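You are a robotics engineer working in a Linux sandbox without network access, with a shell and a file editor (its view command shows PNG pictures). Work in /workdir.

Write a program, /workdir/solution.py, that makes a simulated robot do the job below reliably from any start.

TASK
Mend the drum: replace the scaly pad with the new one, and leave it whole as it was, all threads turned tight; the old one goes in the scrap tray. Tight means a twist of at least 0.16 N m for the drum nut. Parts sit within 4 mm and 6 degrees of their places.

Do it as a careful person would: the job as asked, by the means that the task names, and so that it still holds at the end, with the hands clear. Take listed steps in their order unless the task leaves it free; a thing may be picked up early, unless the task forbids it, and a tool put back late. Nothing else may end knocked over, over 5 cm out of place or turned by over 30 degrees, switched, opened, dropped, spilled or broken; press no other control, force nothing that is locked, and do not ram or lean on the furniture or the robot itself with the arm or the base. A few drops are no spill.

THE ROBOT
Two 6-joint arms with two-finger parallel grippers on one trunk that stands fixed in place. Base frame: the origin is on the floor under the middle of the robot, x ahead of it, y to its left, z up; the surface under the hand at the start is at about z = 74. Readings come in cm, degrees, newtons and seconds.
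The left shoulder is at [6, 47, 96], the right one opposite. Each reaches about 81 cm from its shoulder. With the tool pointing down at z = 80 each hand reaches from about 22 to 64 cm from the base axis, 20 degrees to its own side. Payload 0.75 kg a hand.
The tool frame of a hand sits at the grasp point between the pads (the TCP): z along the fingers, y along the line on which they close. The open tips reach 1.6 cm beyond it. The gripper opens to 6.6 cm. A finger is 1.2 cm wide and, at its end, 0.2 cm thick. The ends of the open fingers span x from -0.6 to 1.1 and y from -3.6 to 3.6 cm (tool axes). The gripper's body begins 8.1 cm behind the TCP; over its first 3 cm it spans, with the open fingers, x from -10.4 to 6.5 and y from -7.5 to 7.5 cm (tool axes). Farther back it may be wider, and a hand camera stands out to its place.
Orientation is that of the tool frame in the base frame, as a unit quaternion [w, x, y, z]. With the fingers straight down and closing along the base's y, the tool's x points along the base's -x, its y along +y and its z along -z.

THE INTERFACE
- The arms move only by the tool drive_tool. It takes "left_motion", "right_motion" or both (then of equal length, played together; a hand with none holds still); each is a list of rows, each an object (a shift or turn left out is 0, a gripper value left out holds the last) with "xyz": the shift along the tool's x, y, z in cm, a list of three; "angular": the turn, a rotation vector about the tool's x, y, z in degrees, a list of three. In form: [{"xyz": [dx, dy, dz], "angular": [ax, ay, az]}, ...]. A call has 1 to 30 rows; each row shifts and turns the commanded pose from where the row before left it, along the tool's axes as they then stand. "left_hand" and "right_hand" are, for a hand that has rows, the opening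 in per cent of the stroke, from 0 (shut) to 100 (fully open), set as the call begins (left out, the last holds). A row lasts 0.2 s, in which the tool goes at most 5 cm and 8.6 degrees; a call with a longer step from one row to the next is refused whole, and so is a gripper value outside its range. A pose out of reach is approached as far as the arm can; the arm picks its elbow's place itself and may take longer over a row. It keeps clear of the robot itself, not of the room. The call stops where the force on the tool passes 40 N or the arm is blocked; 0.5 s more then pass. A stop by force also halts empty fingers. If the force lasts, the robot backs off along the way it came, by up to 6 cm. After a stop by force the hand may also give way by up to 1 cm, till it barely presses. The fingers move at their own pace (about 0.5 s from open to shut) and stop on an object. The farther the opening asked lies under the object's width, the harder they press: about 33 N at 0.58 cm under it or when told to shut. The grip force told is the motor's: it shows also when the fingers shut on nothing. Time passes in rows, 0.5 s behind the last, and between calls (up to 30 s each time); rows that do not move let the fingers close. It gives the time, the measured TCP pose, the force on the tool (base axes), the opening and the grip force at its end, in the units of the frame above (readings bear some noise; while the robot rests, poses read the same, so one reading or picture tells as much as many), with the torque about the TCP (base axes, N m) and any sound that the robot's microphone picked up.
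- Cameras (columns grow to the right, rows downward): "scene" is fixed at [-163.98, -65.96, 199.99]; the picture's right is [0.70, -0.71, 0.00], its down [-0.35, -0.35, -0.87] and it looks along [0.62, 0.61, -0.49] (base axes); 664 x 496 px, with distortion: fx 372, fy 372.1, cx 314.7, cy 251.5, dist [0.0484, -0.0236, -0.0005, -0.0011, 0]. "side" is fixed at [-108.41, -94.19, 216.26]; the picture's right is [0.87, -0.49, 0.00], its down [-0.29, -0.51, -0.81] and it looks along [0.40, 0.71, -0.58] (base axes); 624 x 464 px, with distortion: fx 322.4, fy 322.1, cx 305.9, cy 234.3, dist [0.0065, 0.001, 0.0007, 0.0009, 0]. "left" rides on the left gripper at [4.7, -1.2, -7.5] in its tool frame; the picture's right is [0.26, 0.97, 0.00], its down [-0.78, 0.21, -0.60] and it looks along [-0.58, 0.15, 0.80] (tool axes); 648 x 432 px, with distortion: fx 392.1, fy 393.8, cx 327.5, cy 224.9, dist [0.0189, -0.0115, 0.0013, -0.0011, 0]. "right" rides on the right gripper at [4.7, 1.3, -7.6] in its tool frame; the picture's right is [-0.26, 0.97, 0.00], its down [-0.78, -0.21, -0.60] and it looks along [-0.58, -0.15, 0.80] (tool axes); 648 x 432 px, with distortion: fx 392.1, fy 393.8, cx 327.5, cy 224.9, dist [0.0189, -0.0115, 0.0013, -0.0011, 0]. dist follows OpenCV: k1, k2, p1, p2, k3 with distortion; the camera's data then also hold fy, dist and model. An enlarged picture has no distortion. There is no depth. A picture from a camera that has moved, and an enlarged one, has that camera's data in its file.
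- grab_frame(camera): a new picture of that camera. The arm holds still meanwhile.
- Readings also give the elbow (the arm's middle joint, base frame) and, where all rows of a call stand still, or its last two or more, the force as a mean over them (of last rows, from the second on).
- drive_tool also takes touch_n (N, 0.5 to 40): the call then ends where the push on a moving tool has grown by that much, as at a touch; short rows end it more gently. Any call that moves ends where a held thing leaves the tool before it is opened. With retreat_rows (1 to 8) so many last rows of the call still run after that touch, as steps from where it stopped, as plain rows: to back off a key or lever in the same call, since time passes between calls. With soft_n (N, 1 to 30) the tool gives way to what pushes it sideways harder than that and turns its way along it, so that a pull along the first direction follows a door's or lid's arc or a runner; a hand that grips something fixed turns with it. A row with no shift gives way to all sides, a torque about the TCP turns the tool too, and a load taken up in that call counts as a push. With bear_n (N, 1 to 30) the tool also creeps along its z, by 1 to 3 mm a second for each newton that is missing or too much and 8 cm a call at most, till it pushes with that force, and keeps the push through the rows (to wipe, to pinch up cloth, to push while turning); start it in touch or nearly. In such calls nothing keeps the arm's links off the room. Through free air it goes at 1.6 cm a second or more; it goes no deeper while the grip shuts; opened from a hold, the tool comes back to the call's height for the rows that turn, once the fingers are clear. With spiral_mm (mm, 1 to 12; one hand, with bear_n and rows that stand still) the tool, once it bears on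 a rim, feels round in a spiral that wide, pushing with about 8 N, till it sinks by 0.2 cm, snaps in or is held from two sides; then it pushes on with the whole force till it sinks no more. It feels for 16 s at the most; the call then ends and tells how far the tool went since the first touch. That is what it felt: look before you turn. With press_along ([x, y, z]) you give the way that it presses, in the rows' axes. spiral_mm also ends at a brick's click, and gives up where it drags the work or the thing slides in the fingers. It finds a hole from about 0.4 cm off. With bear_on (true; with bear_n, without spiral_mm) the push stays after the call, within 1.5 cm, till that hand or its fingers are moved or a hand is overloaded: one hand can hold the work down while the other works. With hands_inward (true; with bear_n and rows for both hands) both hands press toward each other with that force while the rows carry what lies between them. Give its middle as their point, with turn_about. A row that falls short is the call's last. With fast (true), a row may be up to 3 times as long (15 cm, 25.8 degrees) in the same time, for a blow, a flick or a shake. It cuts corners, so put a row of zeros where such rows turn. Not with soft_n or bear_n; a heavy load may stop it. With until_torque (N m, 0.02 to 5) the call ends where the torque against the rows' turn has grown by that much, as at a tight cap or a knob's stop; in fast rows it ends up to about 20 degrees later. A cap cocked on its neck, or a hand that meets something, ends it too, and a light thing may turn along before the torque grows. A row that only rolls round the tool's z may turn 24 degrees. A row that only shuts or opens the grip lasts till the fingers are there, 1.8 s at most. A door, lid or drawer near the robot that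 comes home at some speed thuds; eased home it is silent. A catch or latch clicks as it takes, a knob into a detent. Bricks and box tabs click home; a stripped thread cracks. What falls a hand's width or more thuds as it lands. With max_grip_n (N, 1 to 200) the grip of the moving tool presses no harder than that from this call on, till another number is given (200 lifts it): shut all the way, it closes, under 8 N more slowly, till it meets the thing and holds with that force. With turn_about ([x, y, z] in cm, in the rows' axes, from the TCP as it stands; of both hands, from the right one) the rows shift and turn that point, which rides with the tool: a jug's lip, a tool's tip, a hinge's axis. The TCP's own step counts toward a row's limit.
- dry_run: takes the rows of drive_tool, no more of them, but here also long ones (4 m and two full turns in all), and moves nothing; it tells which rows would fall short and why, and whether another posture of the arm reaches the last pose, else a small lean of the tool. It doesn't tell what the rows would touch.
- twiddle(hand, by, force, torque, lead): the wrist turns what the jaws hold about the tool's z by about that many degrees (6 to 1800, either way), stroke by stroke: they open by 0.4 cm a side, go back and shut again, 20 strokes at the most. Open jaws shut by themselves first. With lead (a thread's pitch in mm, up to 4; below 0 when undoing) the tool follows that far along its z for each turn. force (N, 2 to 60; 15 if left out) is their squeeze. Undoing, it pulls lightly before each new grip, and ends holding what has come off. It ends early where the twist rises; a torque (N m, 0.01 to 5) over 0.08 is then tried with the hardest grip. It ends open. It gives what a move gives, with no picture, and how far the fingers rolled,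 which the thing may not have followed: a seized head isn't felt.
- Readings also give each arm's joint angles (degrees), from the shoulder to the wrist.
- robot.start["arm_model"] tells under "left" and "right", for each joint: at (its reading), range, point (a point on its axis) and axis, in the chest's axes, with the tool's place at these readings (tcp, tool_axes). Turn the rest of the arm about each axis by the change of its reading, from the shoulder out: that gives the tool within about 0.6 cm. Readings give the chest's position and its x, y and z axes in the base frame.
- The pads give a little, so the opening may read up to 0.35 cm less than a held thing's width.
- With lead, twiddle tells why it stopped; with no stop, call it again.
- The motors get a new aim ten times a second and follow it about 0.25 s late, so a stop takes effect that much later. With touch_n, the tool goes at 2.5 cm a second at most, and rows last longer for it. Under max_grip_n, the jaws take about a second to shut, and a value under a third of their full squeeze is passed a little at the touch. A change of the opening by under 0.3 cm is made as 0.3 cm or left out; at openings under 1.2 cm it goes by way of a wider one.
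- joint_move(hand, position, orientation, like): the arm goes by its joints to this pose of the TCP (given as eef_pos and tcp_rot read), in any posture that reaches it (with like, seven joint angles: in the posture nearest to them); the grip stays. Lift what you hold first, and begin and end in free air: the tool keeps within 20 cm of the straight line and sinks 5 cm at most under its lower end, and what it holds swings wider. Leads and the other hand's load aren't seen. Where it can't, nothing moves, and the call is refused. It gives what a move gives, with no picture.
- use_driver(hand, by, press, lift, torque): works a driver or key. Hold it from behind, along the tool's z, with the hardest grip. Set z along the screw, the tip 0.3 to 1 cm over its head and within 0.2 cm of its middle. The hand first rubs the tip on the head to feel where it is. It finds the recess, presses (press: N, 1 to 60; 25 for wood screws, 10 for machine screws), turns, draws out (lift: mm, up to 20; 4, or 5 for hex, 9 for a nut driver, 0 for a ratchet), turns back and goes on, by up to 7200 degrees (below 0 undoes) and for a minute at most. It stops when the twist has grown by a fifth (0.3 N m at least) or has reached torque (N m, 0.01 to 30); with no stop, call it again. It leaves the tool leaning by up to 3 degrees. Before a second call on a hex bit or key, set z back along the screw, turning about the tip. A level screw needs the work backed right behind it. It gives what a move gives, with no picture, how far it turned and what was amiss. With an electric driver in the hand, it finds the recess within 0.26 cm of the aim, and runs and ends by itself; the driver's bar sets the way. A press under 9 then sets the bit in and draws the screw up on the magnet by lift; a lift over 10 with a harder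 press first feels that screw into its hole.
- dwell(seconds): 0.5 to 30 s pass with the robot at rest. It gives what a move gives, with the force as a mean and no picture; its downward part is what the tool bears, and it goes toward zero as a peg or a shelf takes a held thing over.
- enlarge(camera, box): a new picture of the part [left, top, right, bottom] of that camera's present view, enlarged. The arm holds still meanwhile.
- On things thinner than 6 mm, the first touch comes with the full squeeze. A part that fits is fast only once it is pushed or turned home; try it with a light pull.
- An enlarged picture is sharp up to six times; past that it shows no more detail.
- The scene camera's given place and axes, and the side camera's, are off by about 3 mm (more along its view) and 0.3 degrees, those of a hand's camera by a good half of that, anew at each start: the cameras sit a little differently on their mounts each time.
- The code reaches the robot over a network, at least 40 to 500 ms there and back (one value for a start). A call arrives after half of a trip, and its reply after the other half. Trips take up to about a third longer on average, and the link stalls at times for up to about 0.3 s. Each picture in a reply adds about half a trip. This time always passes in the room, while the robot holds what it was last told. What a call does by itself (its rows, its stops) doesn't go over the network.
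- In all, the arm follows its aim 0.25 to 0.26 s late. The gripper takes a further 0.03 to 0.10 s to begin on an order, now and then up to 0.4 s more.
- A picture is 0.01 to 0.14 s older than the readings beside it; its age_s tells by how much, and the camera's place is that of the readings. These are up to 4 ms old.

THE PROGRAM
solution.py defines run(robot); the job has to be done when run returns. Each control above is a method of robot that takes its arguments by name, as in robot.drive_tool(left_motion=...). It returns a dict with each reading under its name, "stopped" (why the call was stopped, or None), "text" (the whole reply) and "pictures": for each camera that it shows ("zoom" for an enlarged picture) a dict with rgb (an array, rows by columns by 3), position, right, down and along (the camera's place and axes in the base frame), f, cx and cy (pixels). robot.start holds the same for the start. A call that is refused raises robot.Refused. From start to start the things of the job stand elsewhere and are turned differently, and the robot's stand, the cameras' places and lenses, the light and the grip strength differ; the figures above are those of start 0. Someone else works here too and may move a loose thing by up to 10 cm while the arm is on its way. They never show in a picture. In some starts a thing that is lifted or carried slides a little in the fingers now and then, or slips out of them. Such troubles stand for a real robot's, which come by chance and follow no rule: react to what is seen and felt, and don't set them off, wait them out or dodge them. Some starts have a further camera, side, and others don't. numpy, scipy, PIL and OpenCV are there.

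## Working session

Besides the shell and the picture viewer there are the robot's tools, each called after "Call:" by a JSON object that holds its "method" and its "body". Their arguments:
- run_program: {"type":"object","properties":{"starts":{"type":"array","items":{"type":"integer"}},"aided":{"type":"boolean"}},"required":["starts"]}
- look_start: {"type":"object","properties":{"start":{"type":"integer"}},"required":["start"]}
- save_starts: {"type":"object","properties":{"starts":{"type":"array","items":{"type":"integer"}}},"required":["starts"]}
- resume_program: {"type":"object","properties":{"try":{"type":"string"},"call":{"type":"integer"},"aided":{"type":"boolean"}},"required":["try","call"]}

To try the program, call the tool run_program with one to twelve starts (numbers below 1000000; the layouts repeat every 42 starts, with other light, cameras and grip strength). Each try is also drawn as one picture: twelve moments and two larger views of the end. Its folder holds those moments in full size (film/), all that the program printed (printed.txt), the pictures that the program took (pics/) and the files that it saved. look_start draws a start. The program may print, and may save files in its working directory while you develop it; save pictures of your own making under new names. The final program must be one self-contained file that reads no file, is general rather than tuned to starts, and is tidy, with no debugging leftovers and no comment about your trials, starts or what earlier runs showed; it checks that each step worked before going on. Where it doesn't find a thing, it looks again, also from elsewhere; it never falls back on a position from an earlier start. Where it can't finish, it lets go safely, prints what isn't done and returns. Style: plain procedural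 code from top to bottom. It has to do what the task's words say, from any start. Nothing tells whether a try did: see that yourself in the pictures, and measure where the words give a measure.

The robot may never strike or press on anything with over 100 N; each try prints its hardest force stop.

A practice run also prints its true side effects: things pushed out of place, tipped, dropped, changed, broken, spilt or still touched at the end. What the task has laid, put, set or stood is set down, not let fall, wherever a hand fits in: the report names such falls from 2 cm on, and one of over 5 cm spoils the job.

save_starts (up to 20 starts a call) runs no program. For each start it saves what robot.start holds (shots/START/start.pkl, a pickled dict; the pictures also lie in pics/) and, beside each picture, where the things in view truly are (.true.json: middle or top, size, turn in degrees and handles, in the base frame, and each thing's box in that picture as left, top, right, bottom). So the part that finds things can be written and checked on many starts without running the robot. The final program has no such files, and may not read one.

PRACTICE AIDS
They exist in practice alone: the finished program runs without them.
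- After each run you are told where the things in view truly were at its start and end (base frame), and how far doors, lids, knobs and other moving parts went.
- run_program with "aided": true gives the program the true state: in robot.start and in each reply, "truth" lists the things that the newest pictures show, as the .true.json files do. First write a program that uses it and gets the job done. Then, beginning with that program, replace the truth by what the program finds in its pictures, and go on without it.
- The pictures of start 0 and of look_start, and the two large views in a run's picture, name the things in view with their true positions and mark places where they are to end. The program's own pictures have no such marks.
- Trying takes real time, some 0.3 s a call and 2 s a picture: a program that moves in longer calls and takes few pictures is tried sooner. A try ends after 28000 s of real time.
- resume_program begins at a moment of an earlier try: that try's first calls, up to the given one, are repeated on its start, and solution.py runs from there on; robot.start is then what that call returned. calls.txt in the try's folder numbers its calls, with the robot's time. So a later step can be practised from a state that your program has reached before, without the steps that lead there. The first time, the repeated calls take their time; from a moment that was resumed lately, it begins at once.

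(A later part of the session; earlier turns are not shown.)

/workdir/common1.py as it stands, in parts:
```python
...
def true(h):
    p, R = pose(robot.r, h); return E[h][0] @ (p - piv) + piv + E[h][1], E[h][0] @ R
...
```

View /workdir/tmp/m.png

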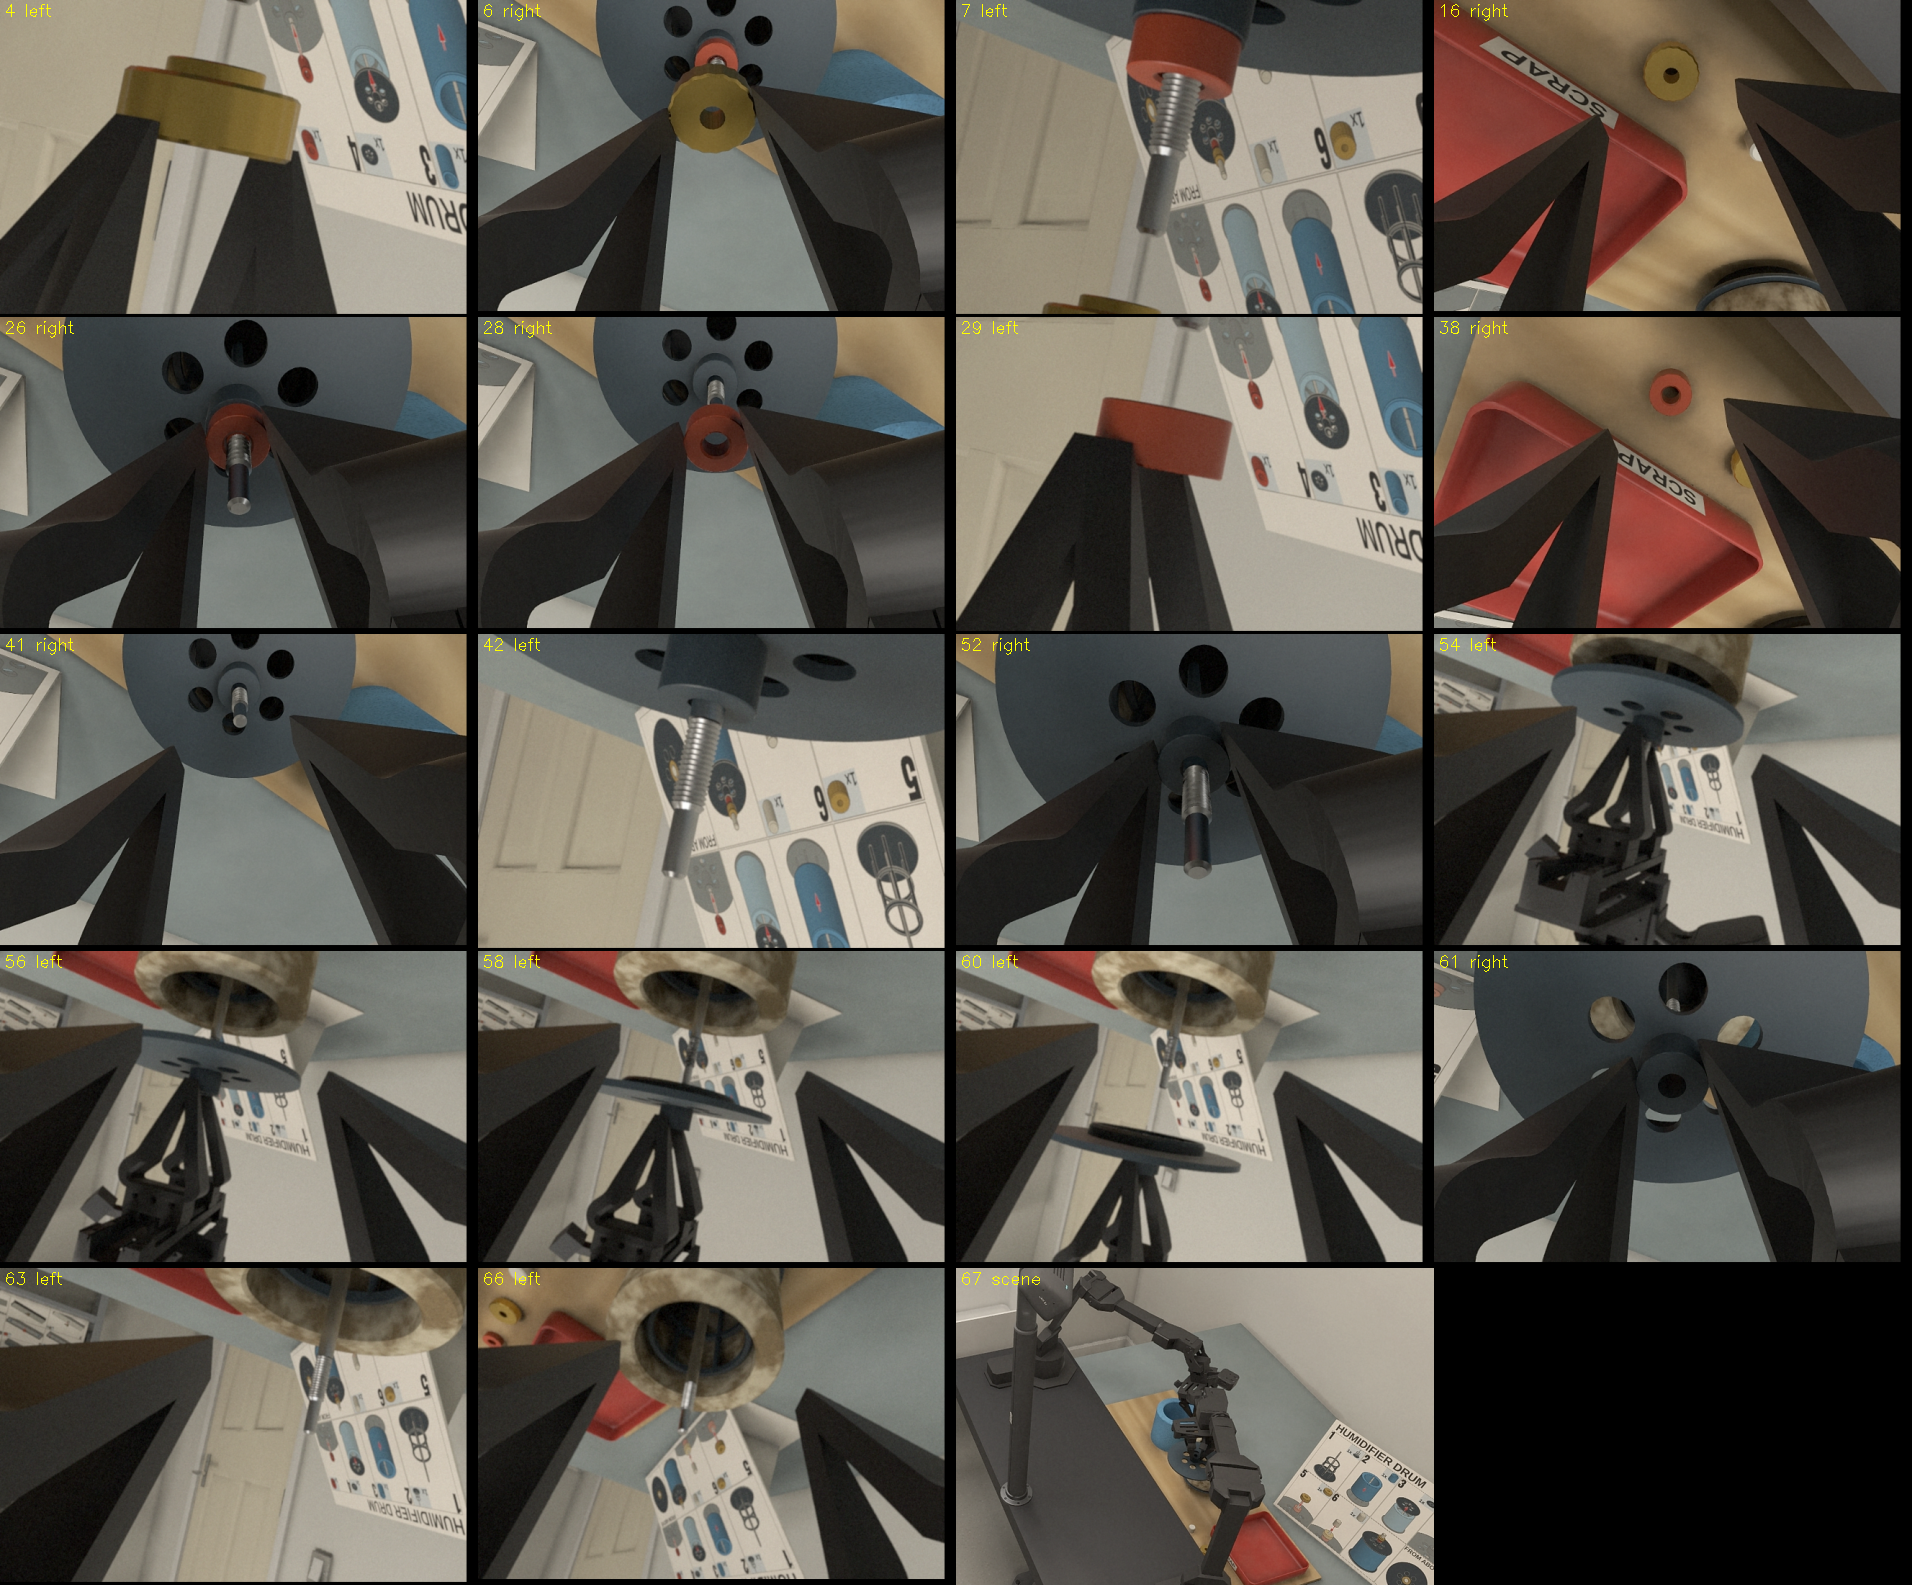

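```bash
cd /workdir && ls && cat base.py kin.py common1.py ctl1.py
```

```text
an1.py
an2.py
base.py
bund.py
common1.py
ctl1.py
dev.py
exp1.py
kin.py
mont.py
pics
runs
shots
show.py
solution.py
start0
tmp
vis0.py
import numpy as np, pickle, time, cv2, os
from scipy.spatial.transform import Rotation as Rot
from scipy.optimize import least_squares
from scipy.ndimage import gaussian_filter1d
np.set_printoptions(precision=2, suppress=True, linewidth=200)
DOWN = np.diag([-1.0, 1.0, -1.0])
def rz(a): return Rot.from_euler('z', a, degrees=True).as_matrix()
def ry(a): return Rot.from_euler('y', a, degrees=True).as_matrix()
def rx(a): return Rot.from_euler('x', a, degrees=True).as_matrix()
def rv(R): return Rot.from_matrix(R).as_rotvec(degrees=True)
def pose(r, h):
    q = r[h + '_tcp_rot']
    return np.array(r[h + '_eef_pos'], float), Rot.from_quat([q[1], q[2], q[3], q[0]]).as_matrix()
def rows_between(p0, R0, p1, R1, step=3.0, turn=7.0):
    v = rv(R0.T @ R1)
    n = int(max(1, np.ceil(np.linalg.norm(p1 - p0) / step), np.ceil(np.linalg.norm(v) / turn)))
    rows = []; R = R0
    for i in range(n):
        rows.append({'xyz': (R.T @ (p1 - p0) / n).tolist(), 'angular': (v / n).tolist()})
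        R = R @ Rot.from_rotvec(v / n, degrees=True).as_matrix()
    return rows
def extra(r):
    return [l for l in r['text'].split('\n') if not any(l.startswith(x) for x in ('left_','right_','chest','clock','left joints allow','right joints allow'))]
class Log:
    def __init__(s, robot):
        s.robot = robot; s.n = 0; s.items = []; s.start = robot.start; s.Refused = robot.Refused; s.r = robot.start
        s.f = open('log.pkl', 'wb'); s.put(0, 'start', {}, robot.start)
    def put(s, n, name, k, r):
        d = dict(r)
        if 'pictures' in d:
            d['pictures'] = {c: dict(p, rgb=cv2.imencode('.png', p['rgb'])[1]) for c, p in d['pictures'].items()}
        pickle.dump((n, name, k, d), s.f); s.f.flush()
    def __getattr__(s, name):
        f = getattr(s.robot, name)
        def g(**k):
            s.n += 1
            r = f(**k)
            if 'left_eef_pos' in r: s.r = r
            s.put(s.n, name, k, r)
            return r
        return g
import numpy as np
from scipy.spatial.transform import Rotation as Rot
def fk(model, q, chest=np.array([0,0,96.])):
    R=np.eye(3); t=np.zeros(3); axes=[]; pts=[]
    for a,p,q0,qq in zip(model['axis'],model['point'],model['at'],q):
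        a=np.array(a,float); p=np.array(p,float)
        if not a.any():
            continue
        a/=np.linalg.norm(a)
        axes.append(R@a); pts.append(R@p+t+chest)
        Q=Rot.from_rotvec(a*np.radians(qq-q0)).as_matrix()
        t=t+R@(p-Q@p); R=R@Q
    return R@np.array(model['tcp'])+t+chest, R@np.array(model['tool_axes']).T, np.array(axes), np.array(pts)
IDX=[0,1,3,4,5,6]
def jac(model,q):
    p,R,A,P=fk(model,q); return np.vstack([np.cross(A,p-P).T,A.T]),p,R
def ik(model,q,p,R):
    q=np.array(q,float)
    for i in range(20):
        J,p0,R0=jac(model,q); e=np.r_[p-p0,Rot.from_matrix(R@R0.T).as_rotvec()]
        q[IDX]+=np.degrees(np.linalg.solve(J,e))
        if abs(e).max()<1e-5: break
    return q
def setup(rb, c0=None):
    global robot, c, E, piv
    robot = Log(rb)
    T = {t['name']: t for t in robot.r['truth']}
    c = np.array(c0 if c0 is not None else T['drum cage']['centre']) * [1, 1, 0]
    E = {'left': (np.eye(3), np.zeros(3)), 'right': (np.eye(3), np.zeros(3))}
    piv = c + [0, 0, 93]
def true(h):
    p, R = pose(robot.r, h); return E[h][0] @ (p - piv) + piv + E[h][1], E[h][0] @ R
def go(h, p, R, n=1, step=3, gain=.7, **k):
    p = E[h][0].T @ (np.array(p, float) - piv - E[h][1]) + piv; R = E[h][0].T @ R
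    for i in range(n):
        p0, R0 = pose(robot.r, h)
        if i and np.linalg.norm(p - p0) < .08: break
        rows = rows_between(p0, R0, p if i == 0 else p0 + gain * (p - p0), R, step)
        while rows:
            r = robot.drive_tool(**{h + '_motion': rows[:30]}, **k); rows = rows[30:]
        if r['stopped'] or [l for l in extra(r) if 'so far' not in l]: print(robot.n, extra(r))
        if r['stopped']: break
    print(robot.n, h, true(h)[0], 'err', pose(robot.r, h)[0] - p, i, robot.r[h + '_ft_force'], robot.r[h + '_opening'], robot.r[h + '_grip_force'])
def rel(h, d, n=1, **k):
    R = pose(robot.r, h)[1]
    r = robot.drive_tool(**{h + '_motion': [{'xyz': (R.T @ np.array(d, float) / n).tolist()}] * n}, **k)
    print(robot.n, 'rel', h, true(h)[0], r[h + '_ft_force'], r[h + '_opening'], extra(r))
def tr(r, *names):
    print('   ', [(t['name'], t['centre'], t['tilt'], t['yaw']) for t in r['truth'] if t['name'] in names])
def grip(h, pc, **k):
    r = robot.drive_tool(**{h + '_motion': [{}] * 3, h + '_hand': pc}, **k); print(robot.n, 'grip', r[h + '_opening'], r[h + '_grip_force'], true(h)[0], extra(r))
def zoom(h, P, w=80):
    import math
    p0, R0 = pose(robot.r, h); s = robot.start['pictures'][h]; ps, Rs = pose(robot.start, h); M = R0 @ Rs.T
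    p = dict(s, position=p0 + M @ (s['position'] - ps), right=M @ s['right'], down=M @ s['down'], along=M @ s['along'])
    u, v = proj(p, E[h][0].T @ (np.array(P, float) - piv - E[h][1]) + piv)
    u = np.clip(u, w * 1.5, 647 - w * 1.5); v = np.clip(v, w, 431 - w)
    return robot.enlarge(camera=h, box=[int(u - w * 1.5), int(v - w), int(u + w * 1.5), int(v + w)])
def calib(h):
    x, e = fitwheel(robot.grab_frame(camera=h)['pictures'][h], c); print('fit', h, x, e)
    E[h] = Rot.from_rotvec(x[3:], degrees=True).as_matrix(), x[:3]
def ev(a): return np.array([np.cos(np.radians(a)), np.sin(np.radians(a)), 0])
Z = np.array([0, 0, 1.])
BAND = np.array([.3, .7, .5, .15, .05, .3])
LAG = {'left': np.zeros(6), 'right': np.zeros(6)}
def joints(h):
    M = robot.start['arm_model'][h]; q = np.array(robot.r[h + '_joint angles'], float); p, R = pose(robot.r, h)
    J, p0, R0 = jac(M, q)
    W = np.r_[[100] * 3, [1400] * 3]
    A = np.vstack([J * W[:, None], np.eye(6) * 1600]); b = np.r_[np.r_[p - p0, np.radians(rv(R @ R0.T))] * W, np.zeros(6)]
    q[IDX] += np.degrees(np.linalg.lstsq(A, b, rcond=None)[0]); return q
def toread(h, p, R):
    return E[h][0].T @ (np.array(p, float) - piv - E[h][1]) + piv, E[h][0].T @ R
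def fine(h, p, R, tol=.05, ztol=.1, n=14, quiet=False, **k):
    M = robot.start['arm_model'][h]; p, R = toread(h, p, R); log = []
    for i in range(n + 1):
        p0, R0 = pose(robot.r, h); e = p - p0; er = rv(R @ R0.T)
        log.append('%.2f/%.2f' % (np.hypot(*e[:2]), e[2]))
        if (np.hypot(*e[:2]) < tol and abs(e[2]) < ztol and np.linalg.norm(er) < 1.3) or i == n: break
        q = joints(h); J = jac(M, q)[0]; J = J * np.r_[[np.pi / 180] * 3, 1, 1, 1][:, None]
        W = np.r_[1 / .02, 1 / .02, 1 / .05, [1 / .6] * 3]
        best = None
        for mask in range(16):
            use = [j for j in range(6) if j in (3, 4) or mask >> (0, 1, 2, 0, 0, 3)[j] & 1]
            A = np.vstack([J[:, use] * W[:, None], np.eye(len(use)) * .3]); b = np.r_[np.r_[e, er] * W, np.zeros(len(use))]
            x = np.linalg.lstsq(A, b, rcond=None)[0]; cost = ((A @ x - b) ** 2).sum() + .7 * len(use)
            if best is None or cost < best[0]: dq = np.zeros(6); dq[use] = x; best = cost, dq
        dq = best[1]
        u = np.where(dq != 0, dq * .9 + np.sign(dq) * BAND * .9 - LAG[h], -.3 * LAG[h])
        t = J @ u; m = int(max(1, np.ceil(np.linalg.norm(t[:3]) / .6), np.ceil(np.linalg.norm(t[3:]) / 3)))
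        r = robot.drive_tool(**{h + '_motion': [{'xyz': (R0.T @ t[:3] / m).tolist(), 'angular': (R0.T @ t[3:] / m).tolist()}] * m + [{}]}, **k)
        d = (joints(h) - q)[IDX]
        LAG[h] = np.where(abs(d) > .15, BAND * np.sign(d), np.clip(LAG[h] + u - d, -BAND, BAND * 1.))
        LAG[h] = np.where((dq != 0) & (abs(d) < .1) & (abs(dq) > .1), LAG[h] - np.sign(dq) * BAND * .25, LAG[h])
        if r['stopped'] or [l for l in extra(r) if 'so far' not in l]: print(robot.n, extra(r))
    if not quiet: print(robot.n, 'fine', h, true(h)[0], ' '.join(log), er)
def roll(h, a, dz=0, per=24, **k):
    n = int(np.ceil(abs(a) / per))
    return robot.drive_tool(**{h + '_motion': [{'xyz': [0, 0, -dz / n], 'angular': [0, 0, a / n]}] * n}, **k)
def tz(h): return (pose(robot.r, h)[1].T @ robot.r[h + '_wrist_torque'])[2]
def restore():
    E['right'] = Rot.from_rotvec([.55, .51, 1.68], degrees=True).as_matrix(), np.array([0.03, 0.26, -0.38])
    E['left'] = Rot.from_rotvec([-1.68, .93, .95], degrees=True).as_matrix(), np.array([-0.17, -0.18, 0.3])
    robot.start['pictures']['left'] = robot.grab_frame(camera='left')['pictures']['left']
    robot.start['pictures']['right'] = robot.grab_frame(camera='right')['pictures']['right']
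    if 'arm_model' not in robot.start: robot.start['arm_model'] = pickle.load(open('/workdir/shots/1/start.pkl', 'rb'))['arm_model']
```

```bash
cd /workdir && cat vis0.py dev.py show.py exp1.py; ls runs; ls shots/1; cat shots/1/pics/000_right.true.json
```

```text
def camR(p):
    M=np.stack([p['right'],p['down'],p['along']],1); u,s,v=np.linalg.svd(M); return u@v
def projc(p,Q):
    x=Q[...,0]/Q[...,2]; y=Q[...,1]/Q[...,2]
    if p.get('dist') is not None:
        k1,k2,p1,p2,k3=p['dist']; r2=x*x+y*y; g=1+k1*r2+k2*r2*r2+k3*r2**3
        x,y=x*g+2*p1*x*y+p2*(r2+2*x*x), y*g+p1*(r2+2*y*y)+2*p2*x*y
    return np.stack([p['f']*x+p['cx'],p.get('fy',p['f'])*y+p['cy']],-1)
def proj(p,P): return projc(p,(np.asarray(P)-p['position'])@camR(p))
def hidden(P,C,solids):
    D=C-P; out=np.zeros(len(P),bool)
    for (r,z0,z1) in solids:
        r-=.03; z0+=.02; z1-=.02
        a=(D[:,:2]**2).sum(1); b=(P[:,:2]*D[:,:2]).sum(1); c=(P[:,:2]**2).sum(1)-r*r
        disc=b*b-a*c; s=np.sqrt(np.maximum(disc,0)); t0=(-b-s)/a; t1=(-b+s)/a
        u0=(z0-P[:,2])/D[:,2]; u1=(z1-P[:,2])/D[:,2]
        lo=np.maximum(np.maximum(t0,np.minimum(u0,u1)),0); hi=np.minimum(np.minimum(t1,np.maximum(u0,u1)),1)
        out|=(disc>0)&(lo<hi)
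    return out
G0=dict(rw=6.8,zw=89.8,tw=.4,rh=.79,dh=2.6,rb=.85,zb=95.8,rhub=1.2,rc=1.1,rn=1.47,rbt=.85)
def model(g,C):
    P=[];T=[];lab=[]
    def ring(c,r,z,n,l,side=0):
        a=np.linspace(0,2*np.pi,n,endpoint=False); e=np.stack([np.cos(a),np.sin(a),0*a],1)
        p=e*r+[c[0],c[1],z]; P.append(p); T.append(np.stack([-np.sin(a),np.cos(a),0*a],1)); lab.extend([l]*n)
        S.append(np.ones(n,bool) if side==0 else side*((C-p)*e).sum(1)>0)
    def sil(r,z0,z1,n,l):
        d=np.hypot(*C[:2]); a0=np.arctan2(C[1],C[0]); da=np.arccos(min(1,r/d))
        for s in (-1,1):
            z=np.linspace(z0,z1,n); P.append(np.stack([0*z+r*np.cos(a0+s*da),0*z+r*np.sin(a0+s*da),z],1)); T.append(np.tile([0,0,1.],(n,1))); lab.extend([l]*n); S.append(np.ones(n,bool)*(d>2*r))
    S=[]
    ring([0,0],g['rw'],g['zw'],120,'far',-1); ring([0,0],g['rw'],g['zw']-g['tw'],120,'near',1)
    for k in range(6):
        a=np.radians(60*k+g.get('ph',30)); ring([g['dh']*np.cos(a),g['dh']*np.sin(a)],g['rh'],g['zw'],16,'hole')
    sil(g['rb'],94.4,95.6,8,'bush'); ring([0,0],g['rbt'],g['zb'],24,'btop',-1)
    sil(g['rc'],91.6,92.2,4,'col'); sil(g['rn'],92.7,93.5,5,'nut')
    return np.vstack(P),np.vstack(T),np.array(lab),np.concatenate(S)
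def solids(g): return [(g['rw'],g['zw']-g['tw'],g['zw']),(1.2,g['zw'],91.4),(1.1,91.4,92.4),(1.5,92.4,93.8),(.85,94,95.9)]
def search(img,uv,nrm,w):
    s=np.arange(-w-2,w+2.01,.5); tan=nrm[:,::-1]*[1,-1]; prof=0
    for o in (-1.5,0,1.5):
        X=uv[:,None,:]+s[None,:,None]*nrm[:,None,:]+o*tan[:,None,:]
        prof=prof+cv2.remap(img,X[...,0].astype(np.float32),X[...,1].astype(np.float32),cv2.INTER_LINEAR,borderMode=cv2.BORDER_REPLICATE)/3
    g=np.linalg.norm(gaussian_filter1d(prof,1.6,axis=1,order=1),axis=2)*2
    gw=g*np.exp(-.5*(s/(w*.8))**2); gw[:,:3]=0; gw[:,-3:]=0
    k=gw.argmax(1); i=np.arange(len(k)); a,b,c=g[i,k-1],g[i,k],g[i,k+1]
    off=np.clip(.5*(a-c)/np.minimum(a-2*b+c,-1e-9),-1,1)
    return s[k]+.5*off,b
def campose(p,x,c):
    R=Rot.from_rotvec(x[3:],degrees=True).as_matrix()
    piv=np.array([0,0,93.])
    return R@camR(p), R@(p['position']-c-piv)+piv+x[:3]
def measure(p,x,c,g,w,fm):
    R,C=campose(p,x,c); P,T,lab,S=model(g,C)
    uv=projc(p,(P-C)@R); t=projc(p,(P+.01*T-C)@R)-uv; t/=np.linalg.norm(t,axis=1)[:,None]; n=t[:,::-1]*[1,-1]
    H,W=p['rgb'].shape[:2]
    ok=S&~hidden(P,C,solids(g))&(uv[:,0]>3)&(uv[:,0]<W-4)&(uv[:,1]>3)&(uv[:,1]<H-4)
    if fm is not None: ok[ok]&=~fm[uv[ok,1].astype(int),uv[ok,0].astype(int)]
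    d,st=search(p['rgb'].astype(np.float32),uv,n,w)
    ok&=st>1.2
    return np.where(ok)[0],(uv+d[:,None]*n)[ok],n[ok],lab[ok]
def resid(p,x,c,g,m):
    R,C=campose(p,x,c); P=model(g,C)[0][m[0]]
    return ((projc(p,(P-C)@R)-m[1])*m[2]).sum(1)

def fitwheel(p,c):
    fm=cv2.dilate((cv2.blur(p['rgb'].max(2),(9,9))<45).astype(np.uint8),np.ones((9,9),np.uint8))>0
    fm[:, 230:440]=False; fm[:85]=False
    x=np.zeros(6)
    for w in (25,18,12,8,6,4,3):
        m=measure(p,x,c,G0,w,fm)
        x=least_squares(lambda x:np.r_[resid(p,x,c,G0,m),x[:3]*1,x[3:]*.3],x,loss='soft_l1',f_scale=w/5).x
    return x,np.median(abs(resid(p,x,c,G0,m)))
import json, numpy as np, cv2
from PIL import Image
from scipy.spatial.transform import Rotation as Rot
np.set_printoptions(precision=2, suppress=True, linewidth=200)
def loadpic(path):
    d=json.load(open(path.replace('.png','.json')))
    for k in ('position','right','down','along','dist'):
        if k in d: d[k]=np.array(d[k],float)
    d['rgb']=np.array(Image.open(path).convert('RGB'))
    return d
def camR(p):
    M=np.stack([p['right'],p['down'],p['along']],1); u,s,v=np.linalg.svd(M); return u@v
def projc(p,Q):
    x=Q[...,0]/Q[...,2]; y=Q[...,1]/Q[...,2]
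    if p.get('dist') is not None:
        k1,k2,p1,p2,k3=p['dist']; r2=x*x+y*y; g=1+k1*r2+k2*r2*r2+k3*r2**3
        x,y=x*g+2*p1*x*y+p2*(r2+2*x*x), y*g+p1*(r2+2*y*y)+2*p2*x*y
    return np.stack([p['f']*x+p['cx'],p.get('fy',p['f'])*y+p['cy']],-1)
def proj(p,P): return projc(p,(np.asarray(P)-p['position'])@camR(p))
def circ(c,r,z,n=90):
    a=np.linspace(0,2*np.pi,n,endpoint=False); return np.stack([c[0]+r*np.cos(a),c[1]+r*np.sin(a),0*a+z],1)
def draw(im,uv,col=(0,255,0),s=1):
    for u,v in uv:
        if abs(u)<1e4 and abs(v)<1e4: cv2.circle(im,(int(round((u+.5)*s-.5)),int(round((v+.5)*s-.5))),1,col,-1)
import pickle
def readlog(d):
    L=[]; f=open(d+'/log.pkl','rb')
    while True:
        try: L.append(pickle.load(f))
        except Exception: break
    return L
def logpics(d,L=None):
    out={}; last=None
    for n,name,k,r in (L or readlog(d)):
        if 'left_eef_pos' in r: last=r
        for c,p in r.get('pictures',{}).items():
            if n==0 and c not in ('left','right'): continue
            p=dict(p); p['png']=p.pop('rgb'); p['cam']=k.get('camera',c); p['reading']=last; p['truth']=r.get('truth'); p['n']=n; p['zoom']=c=='zoom'
            out[n if n else c]=p
    return out
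def dec(p):
    if 'rgb' not in p: p['rgb']=cv2.imdecode(p['png'],1)
    return p
def sheet(ims,labels,cols=4,scale=.75,out='tmp/m.png',gamma=.8):
    T=[]
    for im,l in zip(ims,labels):
        t=np.zeros((440,664,3),np.uint8); im=im[:440,:664]; t[:im.shape[0],:im.shape[1]]=(255*(im/255)**gamma)
        t=cv2.resize(t,None,fx=scale,fy=scale,interpolation=cv2.INTER_AREA); cv2.putText(t,str(l),(4,16),0,.55,(255,255,0),1); T.append(t)
    while len(T)%cols: T.append(T[0]*0)
    Image.fromarray(np.vstack([np.hstack(T[i:i+cols]) for i in range(0,len(T),cols)])).save(out)
import sys
from dev import *
P=logpics(sys.argv[1]); cols=int(sys.argv[2]); sc=float(sys.argv[3])
ks=[k for k in P if isinstance(k,int)]
if len(sys.argv)>4:
    sel=[]
    for a in sys.argv[4:]:
        if '-' in a: lo,hi=map(int,a.split('-')); sel+=[k for k in ks if lo<=k<=hi]
        else: sel.append(int(a))
    ks=sel
sheet([dec(P[k])['rgb'] for k in ks],[f"{k} {P[k]['cam']}" for k in ks],cols,sc); print(ks)
def park(h, R, P, name, pc):
    go(h, [P[0], P[1], 99], R); go(h, P + 3 * Z, R); fine(h, P + .5 * Z, R, .15, .2); rel(h, [0, 0, -1.2], 3)
    grip(h, pc); rel(h, [0, 0, 7], 3); tr(robot.grab_frame(camera=h), name)
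    go(h, [P[0], P[1], 99], R)
def run(rb):
    setup(rb, [36.5, -6, 0]); restore()
    h = 'right'; R = rz(53 - 150) @ DOWN
    rel(h, [0, 0, 4], 8); tr(zoom('left', true(h)[0] - Z, 50), 'drum nut')
    roll(h, -150); R = rz(53) @ DOWN
    robot.grab_frame(camera=h); zoom('left', c + [0, 0, 93.8], 60)
    park(h, R, c + [-13, -22, 77.5], 'drum nut', 70)
    go(h, c + [0, 0, 99], R); fine(h, c + [0, 0, 95], R, .15, .2, right_hand=60); fine(h, c + [0, 0, 93.25], R)
    grip(h, 0, max_grip_n=25); robot.grab_frame(camera=h)
    rel(h, [0, 0, 6.5], 13); tr(robot.grab_frame(camera=h), 'thrust collar', 'end wheel'); zoom('left', true(h)[0] - Z, 50)
    park(h, R, c + [-13, -29, 77.1], 'thrust collar', 60)
    go(h, c + [0, 0, 99], R); robot.grab_frame(camera=h); zoom('left', c + [0, 0, 93.3], 70); fine(h, c + [0, 0, 95], R, .15, .2, right_hand=60); fine(h, c + [0, 0, 91.8], R)
    grip(h, 0, max_grip_n=200); robot.grab_frame(camera=h)
    for k in range(4): rel(h, [0, 0, 2.5], 5); tr(robot.grab_frame(camera='left'), 'end wheel', 'drum cage', 'scaly pad')
    robot.grab_frame(camera=h)
    go(h, c + [-13.5, -10, 101], R); zoom('left', true(h)[0] - 3 * Z, 144)
    P = c + [-13.5, -9, 78.5]
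    go(h, P + [0, 0, 22], rz(20) @ R)
    go('left', c + 99 * Z - 7 * ev(-60), rz(-60) @ ry(-20) @ DOWN); robot.grab_frame(camera='left')
    for cam in ('scene',):
        robot.enlarge(camera=cam, box=[300, 200, 560, 380])
003_start1
004_start1
004_start3
005_start5
006_start1
007_start1
008_start1
009_start5
010_start2
010_start3
010_start4
010_start5
011_start1
012_start1
pics
start.pkl
{"time_s": 0.0, "things": [{"name": "new pad", "centre": [35.4, 11.8, 81.2], "size": [12.4, 12.4, 12.0], "yaw": -90.0, "tilt": 0, "foot_top_z": [75.2, 87.2], "box": [587, -2, 663, 72]}, {"name": "end wheel", "centre": [36.5, -6.0, 90.0], "size": [13.3, 13.3, 2.8], "yaw": -90.0, "tilt": 0, "foot_top_z": [88.6, 91.4], "box": [397, -2, 595, 158]}, {"name": "thrust collar", "centre": [36.5, -6.0, 91.9], "size": [2.2, 2.2, 1.0], "yaw": -90.0, "tilt": 0, "foot_top_z": [91.4, 92.4], "box": [484, 61, 504, 84]}, {"name": "drum nut", "centre": [36.5, -6.0, 93.1], "size": [3.0, 3.0, 1.4], "yaw": -90.0, "tilt": 0, "foot_top_z": [92.4, 93.8], "box": [484, 59, 538, 98]}, {"name": "axle bush", "centre": [36.5, -6.0, 95.0], "size": [1.7, 1.7, 1.9], "yaw": -90.0, "tilt": 0, "foot_top_z": [94.0, 95.9], "box": [501, 75, 541, 100]}, {"name": "scaly pad", "centre": [36.5, -6.0, 83.4], "size": [12.4, 12.4, 12.0], "yaw": -90.0, "tilt": 0, "foot_top_z": [77.4, 89.4], "box": [387, -2, 539, 98]}, {"name": "scrap", "top": [36.0, -32.5, 75.6], "size": [18.4, 17.4], "yaw": -90.0}, {"name": "drum cage", "centre": [36.5, -6.0, 85.5], "size": [13.6, 13.6, 20.2], "yaw": -90.0, "tilt": 0, "foot_top_z": [75.4, 95.6], "box": [380, -2, 536, 88]}, {"name": "drum kit board", "centre": [32.0, -6.0, 75.5], "size": [76.0, 32.0, 3.0], "yaw": -90.0, "tilt": 0, "foot_top_z": [74.0, 77.0], "box": [48, -3, 663, 186]}, {"name": "scrap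 tray", "centre": [36.0, -32.5, 76.9], "size": [19.0, 18.0, 3.5], "yaw": -90.0, "tilt": 0, "foot_top_z": [75.2, 78.7], "box": [65, -3, 303, 183]}]}
```

View /workdir/start0/pics/000_scene.png

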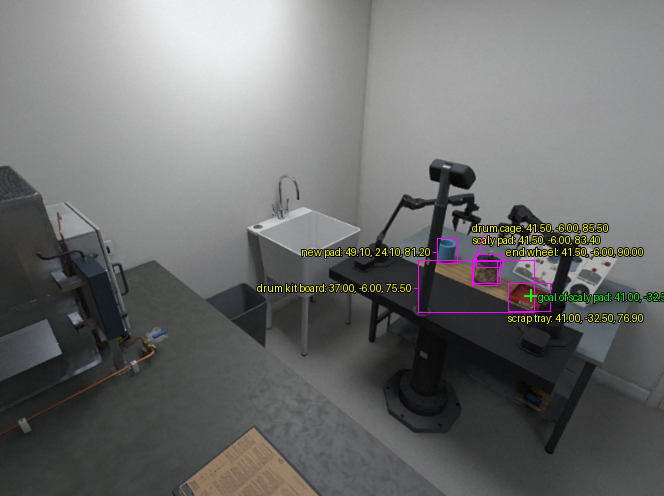

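```bash
cd /workdir && ls runs/012_start1 runs/012_start1/film | head -50; python show.py runs/012_start1 4 .5; python -c "
import json,glob
for s in range(40):
    T={}
    for f in glob.glob(f'shots/{s}/pics/*.true.json'):
        for t in json.load(open(f))['things']: T[t['name']]=t
    c=T['drum cage']['centre']
    print(s,c[:2],[ (k,T[k].get('centre',T[k].get('top'))[:2],T[k]['yaw']) for k in T if k not in ('drum cage','end wheel','thrust collar','drum nut','axle bush','scaly pad','scrap')], len(glob.glob(f'shots/{s}/pics/*.true.json')))
"
```

```text
runs/012_start1:
calls.txt
film
film.png
log.pkl
pics
printed.txt
solution.py

runs/012_start1/film:
00_54s.png
01_71s.png
02_90s.png
03_103s.png
04_123s.png
05_144s.png
06_172s.png
07_202s.png
08_237s.png
09_263s.png
10_308s.png
11_344s.png
[1, 2, 4, 6, 7, 16, 26, 28, 29, 38, 41, 42, 52, 54, 56, 58, 60, 61, 63, 66, 67]
0 [41.5, -6.0] [('new pad', [49.1, 24.1], -151.0), ('drum kit board', [37.0, -6.0], -90.0), ('scrap tray', [41.0, -32.5], -90.0)] 4
1 [36.5, -6.0] [('new pad', [35.4, 11.8], -90.0), ('drum kit board', [32.0, -6.0], -90.0), ('scrap tray', [36.0, -32.5], -90.0)] 4
2 [36.5, -6.0] [('new pad', [31.6, 13.1], -7.0), ('scrap tray', [36.0, -32.5], -90.0), ('drum kit board', [32.0, -6.0], -90.0), ('drum leaflet', [66.0, -36.0], -99.0)] 4
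3 [41.5, 4.0] [('new pad', [41.5, 21.0], -139.0), ('drum kit board', [37.0, 4.0], -90.0), ('scrap tray', [41.0, -22.5], -90.0)] 4
4 [36.5, 4.0] [('new pad', [39.0, 31.8], 137.0), ('drum kit board', [32.0, 4.0], -90.0), ('scrap tray', [36.0, -22.5], -90.0)] 4
5 [36.5, -1.0] [('new pad', [37.8, 19.9], -21.0), ('drum kit board', [32.0, -1.0], -90.0), ('scrap tray', [36.0, -27.5], -90.0)] 4
6 [36.5, -1.0] [('new pad', [44.2, 25.9], 71.0), ('scrap tray', [36.0, -27.5], -90.0), ('drum kit board', [32.0, -1.0], -90.0)] 4
7 [41.5, 4.0] [('new pad', [35.6, 22.2], 77.0), ('drum kit board', [37.0, 4.0], -90.0), ('scrap tray', [41.0, -22.5], -90.0)] 4
8 [41.5, 4.0] [('new pad', [47.4, 37.5], -123.0), ('scrap tray', [41.0, -22.5], -90.0), ('drum kit board', [37.0, 4.0], -90.0)] 4
9 [36.5, -1.0] [('new pad', [41.8, 25.8], -63.0), ('drum kit board', [32.0, -1.0], -90.0), ('scrap tray', [36.0, -27.5], -90.0)] 4
10 [41.5, 4.0] [('new pad', [38.6, 21.9], 40.0), ('drum kit board', [37.0, 4.0], -90.0), ('scrap tray', [41.0, -22.5], -90.0)] 4
11 [36.5, -1.0] [('new pad', [38.8, 20.0], -168.0), ('scrap tray', [36.0, -27.5], -90.0), ('drum kit board', [32.0, -1.0], -90.0), ('drum leaflet', [65.3, -27.1], -84.0)] 4
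12 [41.5, 4.0] [('new pad', [44.6, 23.4], 95.0), ('scrap tray', [41.0, -22.5], -90.0), ('drum kit board', [37.0, 4.0], -90.0)] 4
13 [36.5, -1.0] [('new pad', [42.0, 28.0], -136.0), ('drum kit board', [32.0, -1.0], -90.0), ('scrap tray', [36.0, -27.5], -90.0)] 4
14 [36.5, 4.0] [('new pad', [44.4, 28.6], -110.0), ('drum kit board', [32.0, 4.0], -90.0), ('scrap tray', [36.0, -22.5], -90.0)] 4
15 [36.5, -6.0] [('new pad', [36.2, 29.2], -141.0), ('drum kit board', [32.0, -6.0], -90.0), ('scrap tray', [36.0, -32.5], -90.0)] 4
16 [36.5, -1.0] [('new pad', [39.0, 17.4], -60.0), ('drum kit board', [32.0, -1.0], -90.0), ('scrap tray', [36.0, -27.5], -90.0)] 4
17 [41.5, -6.0] [('new pad', [43.5, 27.9], -29.0), ('drum kit board', [37.0, -6.0], -90.0), ('scrap tray', [41.0, -32.5], -90.0)] 4
18 [41.5, 4.0] [('new pad', [42.1, 20.1], -167.0), ('drum kit board', [37.0, 4.0], -90.0), ('scrap tray', [41.0, -22.5], -90.0)] 4
19 [41.5, 4.0] [('new pad', [36.6, 24.3], 63.0), ('drum kit board', [37.0, 4.0], -90.0), ('scrap tray', [41.0, -22.5], -90.0)] 4
20 [41.5, -6.0] [('new pad', [50.2, 13.1], -76.0), ('scrap tray', [41.0, -32.5], -90.0), ('drum kit board', [37.0, -6.0], -90.0)] 4
21 [36.5, 4.0] [('new pad', [41.4, 22.7], 39.0), ('drum kit board', [32.0, 4.0], -90.0), ('scrap tray', [36.0, -22.5], -90.0)] 4
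22 [36.5, -6.0] [('new pad', [40.6, 25.6], -96.0), ('drum kit board', [32.0, -6.0], -90.0), ('scrap tray', [36.0, -32.5], -90.0)] 4
23 [41.5, 4.0] [('new pad', [36.1, 35.7], -34.0), ('drum kit board', [37.0, 4.0], -90.0), ('scrap tray', [41.0, -22.5], -90.0)] 4
24 [41.5, 4.0] [('new pad', [36.3, 24.4], -46.0), ('scrap tray', [41.0, -22.5], -90.0), ('drum kit board', [37.0, 4.0], -90.0)] 4
25 [36.5, -6.0] [('new pad', [43.6, 9.9], 10.0), ('drum kit board', [32.0, -6.0], -90.0), ('scrap tray', [36.0, -32.5], -90.0), ('drum leaflet', [64.8, -31.3], -94.0)] 4
26 [46.5, 9.0] [('new pad', [46.8, 26.1], 96.0), ('drum kit board', [42.0, 9.0], -90.0), ('scrap tray', [46.0, -17.5], -90.0)] 4
27 [41.5, 4.0] [('new pad', [36.0, 32.3], 16.0), ('drum kit board', [37.0, 4.0], -90.0), ('scrap tray', [41.0, -22.5], -90.0)] 4
28 [36.5, -1.0] [('new pad', [36.1, 30.4], 113.0), ('drum kit board', [32.0, -1.0], -90.0), ('scrap tray', [36.0, -27.5], -90.0)] 4
29 [41.5, 4.0] [('new pad', [45.7, 36.6], 144.0), ('drum kit board', [37.0, 4.0], -90.0), ('scrap tray', [41.0, -22.5], -90.0)] 4
30 [41.5, 4.0] [('new pad', [40.6, 21.8], 179.0), ('scrap tray', [41.0, -22.5], -90.0), ('drum kit board', [37.0, 4.0], -90.0)] 4
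31 [36.5, 9.0] [('new pad', [38.8, 37.6], -143.0), ('drum kit board', [32.0, 9.0], -90.0), ('scrap tray', [36.0, -17.5], -90.0)] 4
32 [36.5, -6.0] [('new pad', [41.6, 12.2], 79.0), ('drum kit board', [32.0, -6.0], -90.0), ('scrap tray', [36.0, -32.5], -90.0)] 4
33 [36.5, -6.0] [('new pad', [36.3, 15.1], 105.0), ('drum kit board', [32.0, -6.0], -90.0), ('scrap tray', [36.0, -32.5], -90.0)] 4
34 [36.5, -1.0] [('new pad', [43.8, 23.7], 56.0), ('drum kit board', [32.0, -1.0], -90.0), ('scrap tray', [36.0, -27.5], -90.0)] 4
35 [36.5, 9.0] [('new pad', [33.9, 37.5], 37.0), ('scrap tray', [36.0, -17.5], -90.0), ('drum kit board', [32.0, 9.0], -90.0)] 4
36 [36.5, -1.0] [('new pad', [37.0, 29.6], 82.0), ('drum kit board', [32.0, -1.0], -90.0), ('scrap tray', [36.0, -27.5], -90.0)] 4
37 [41.5, 4.0] [('new pad', [51.4, 28.7], -165.0), ('drum kit board', [37.0, 4.0], -90.0), ('scrap tray', [41.0, -22.5], -90.0)] 4
38 [36.5, -6.0] [('new pad', [36.5, 14.0], -132.0), ('scrap tray', [36.0, -32.5], -90.0), ('drum kit board', [32.0, -6.0], -90.0), ('drum leaflet', [68.3, -33.5], -104.0)] 4
39 [36.5, 4.0] [('new pad', [37.9, 23.4], 66.0), ('drum kit board', [32.0, 4.0], -90.0), ('scrap tray', [36.0, -22.5], -90.0)] 4
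```

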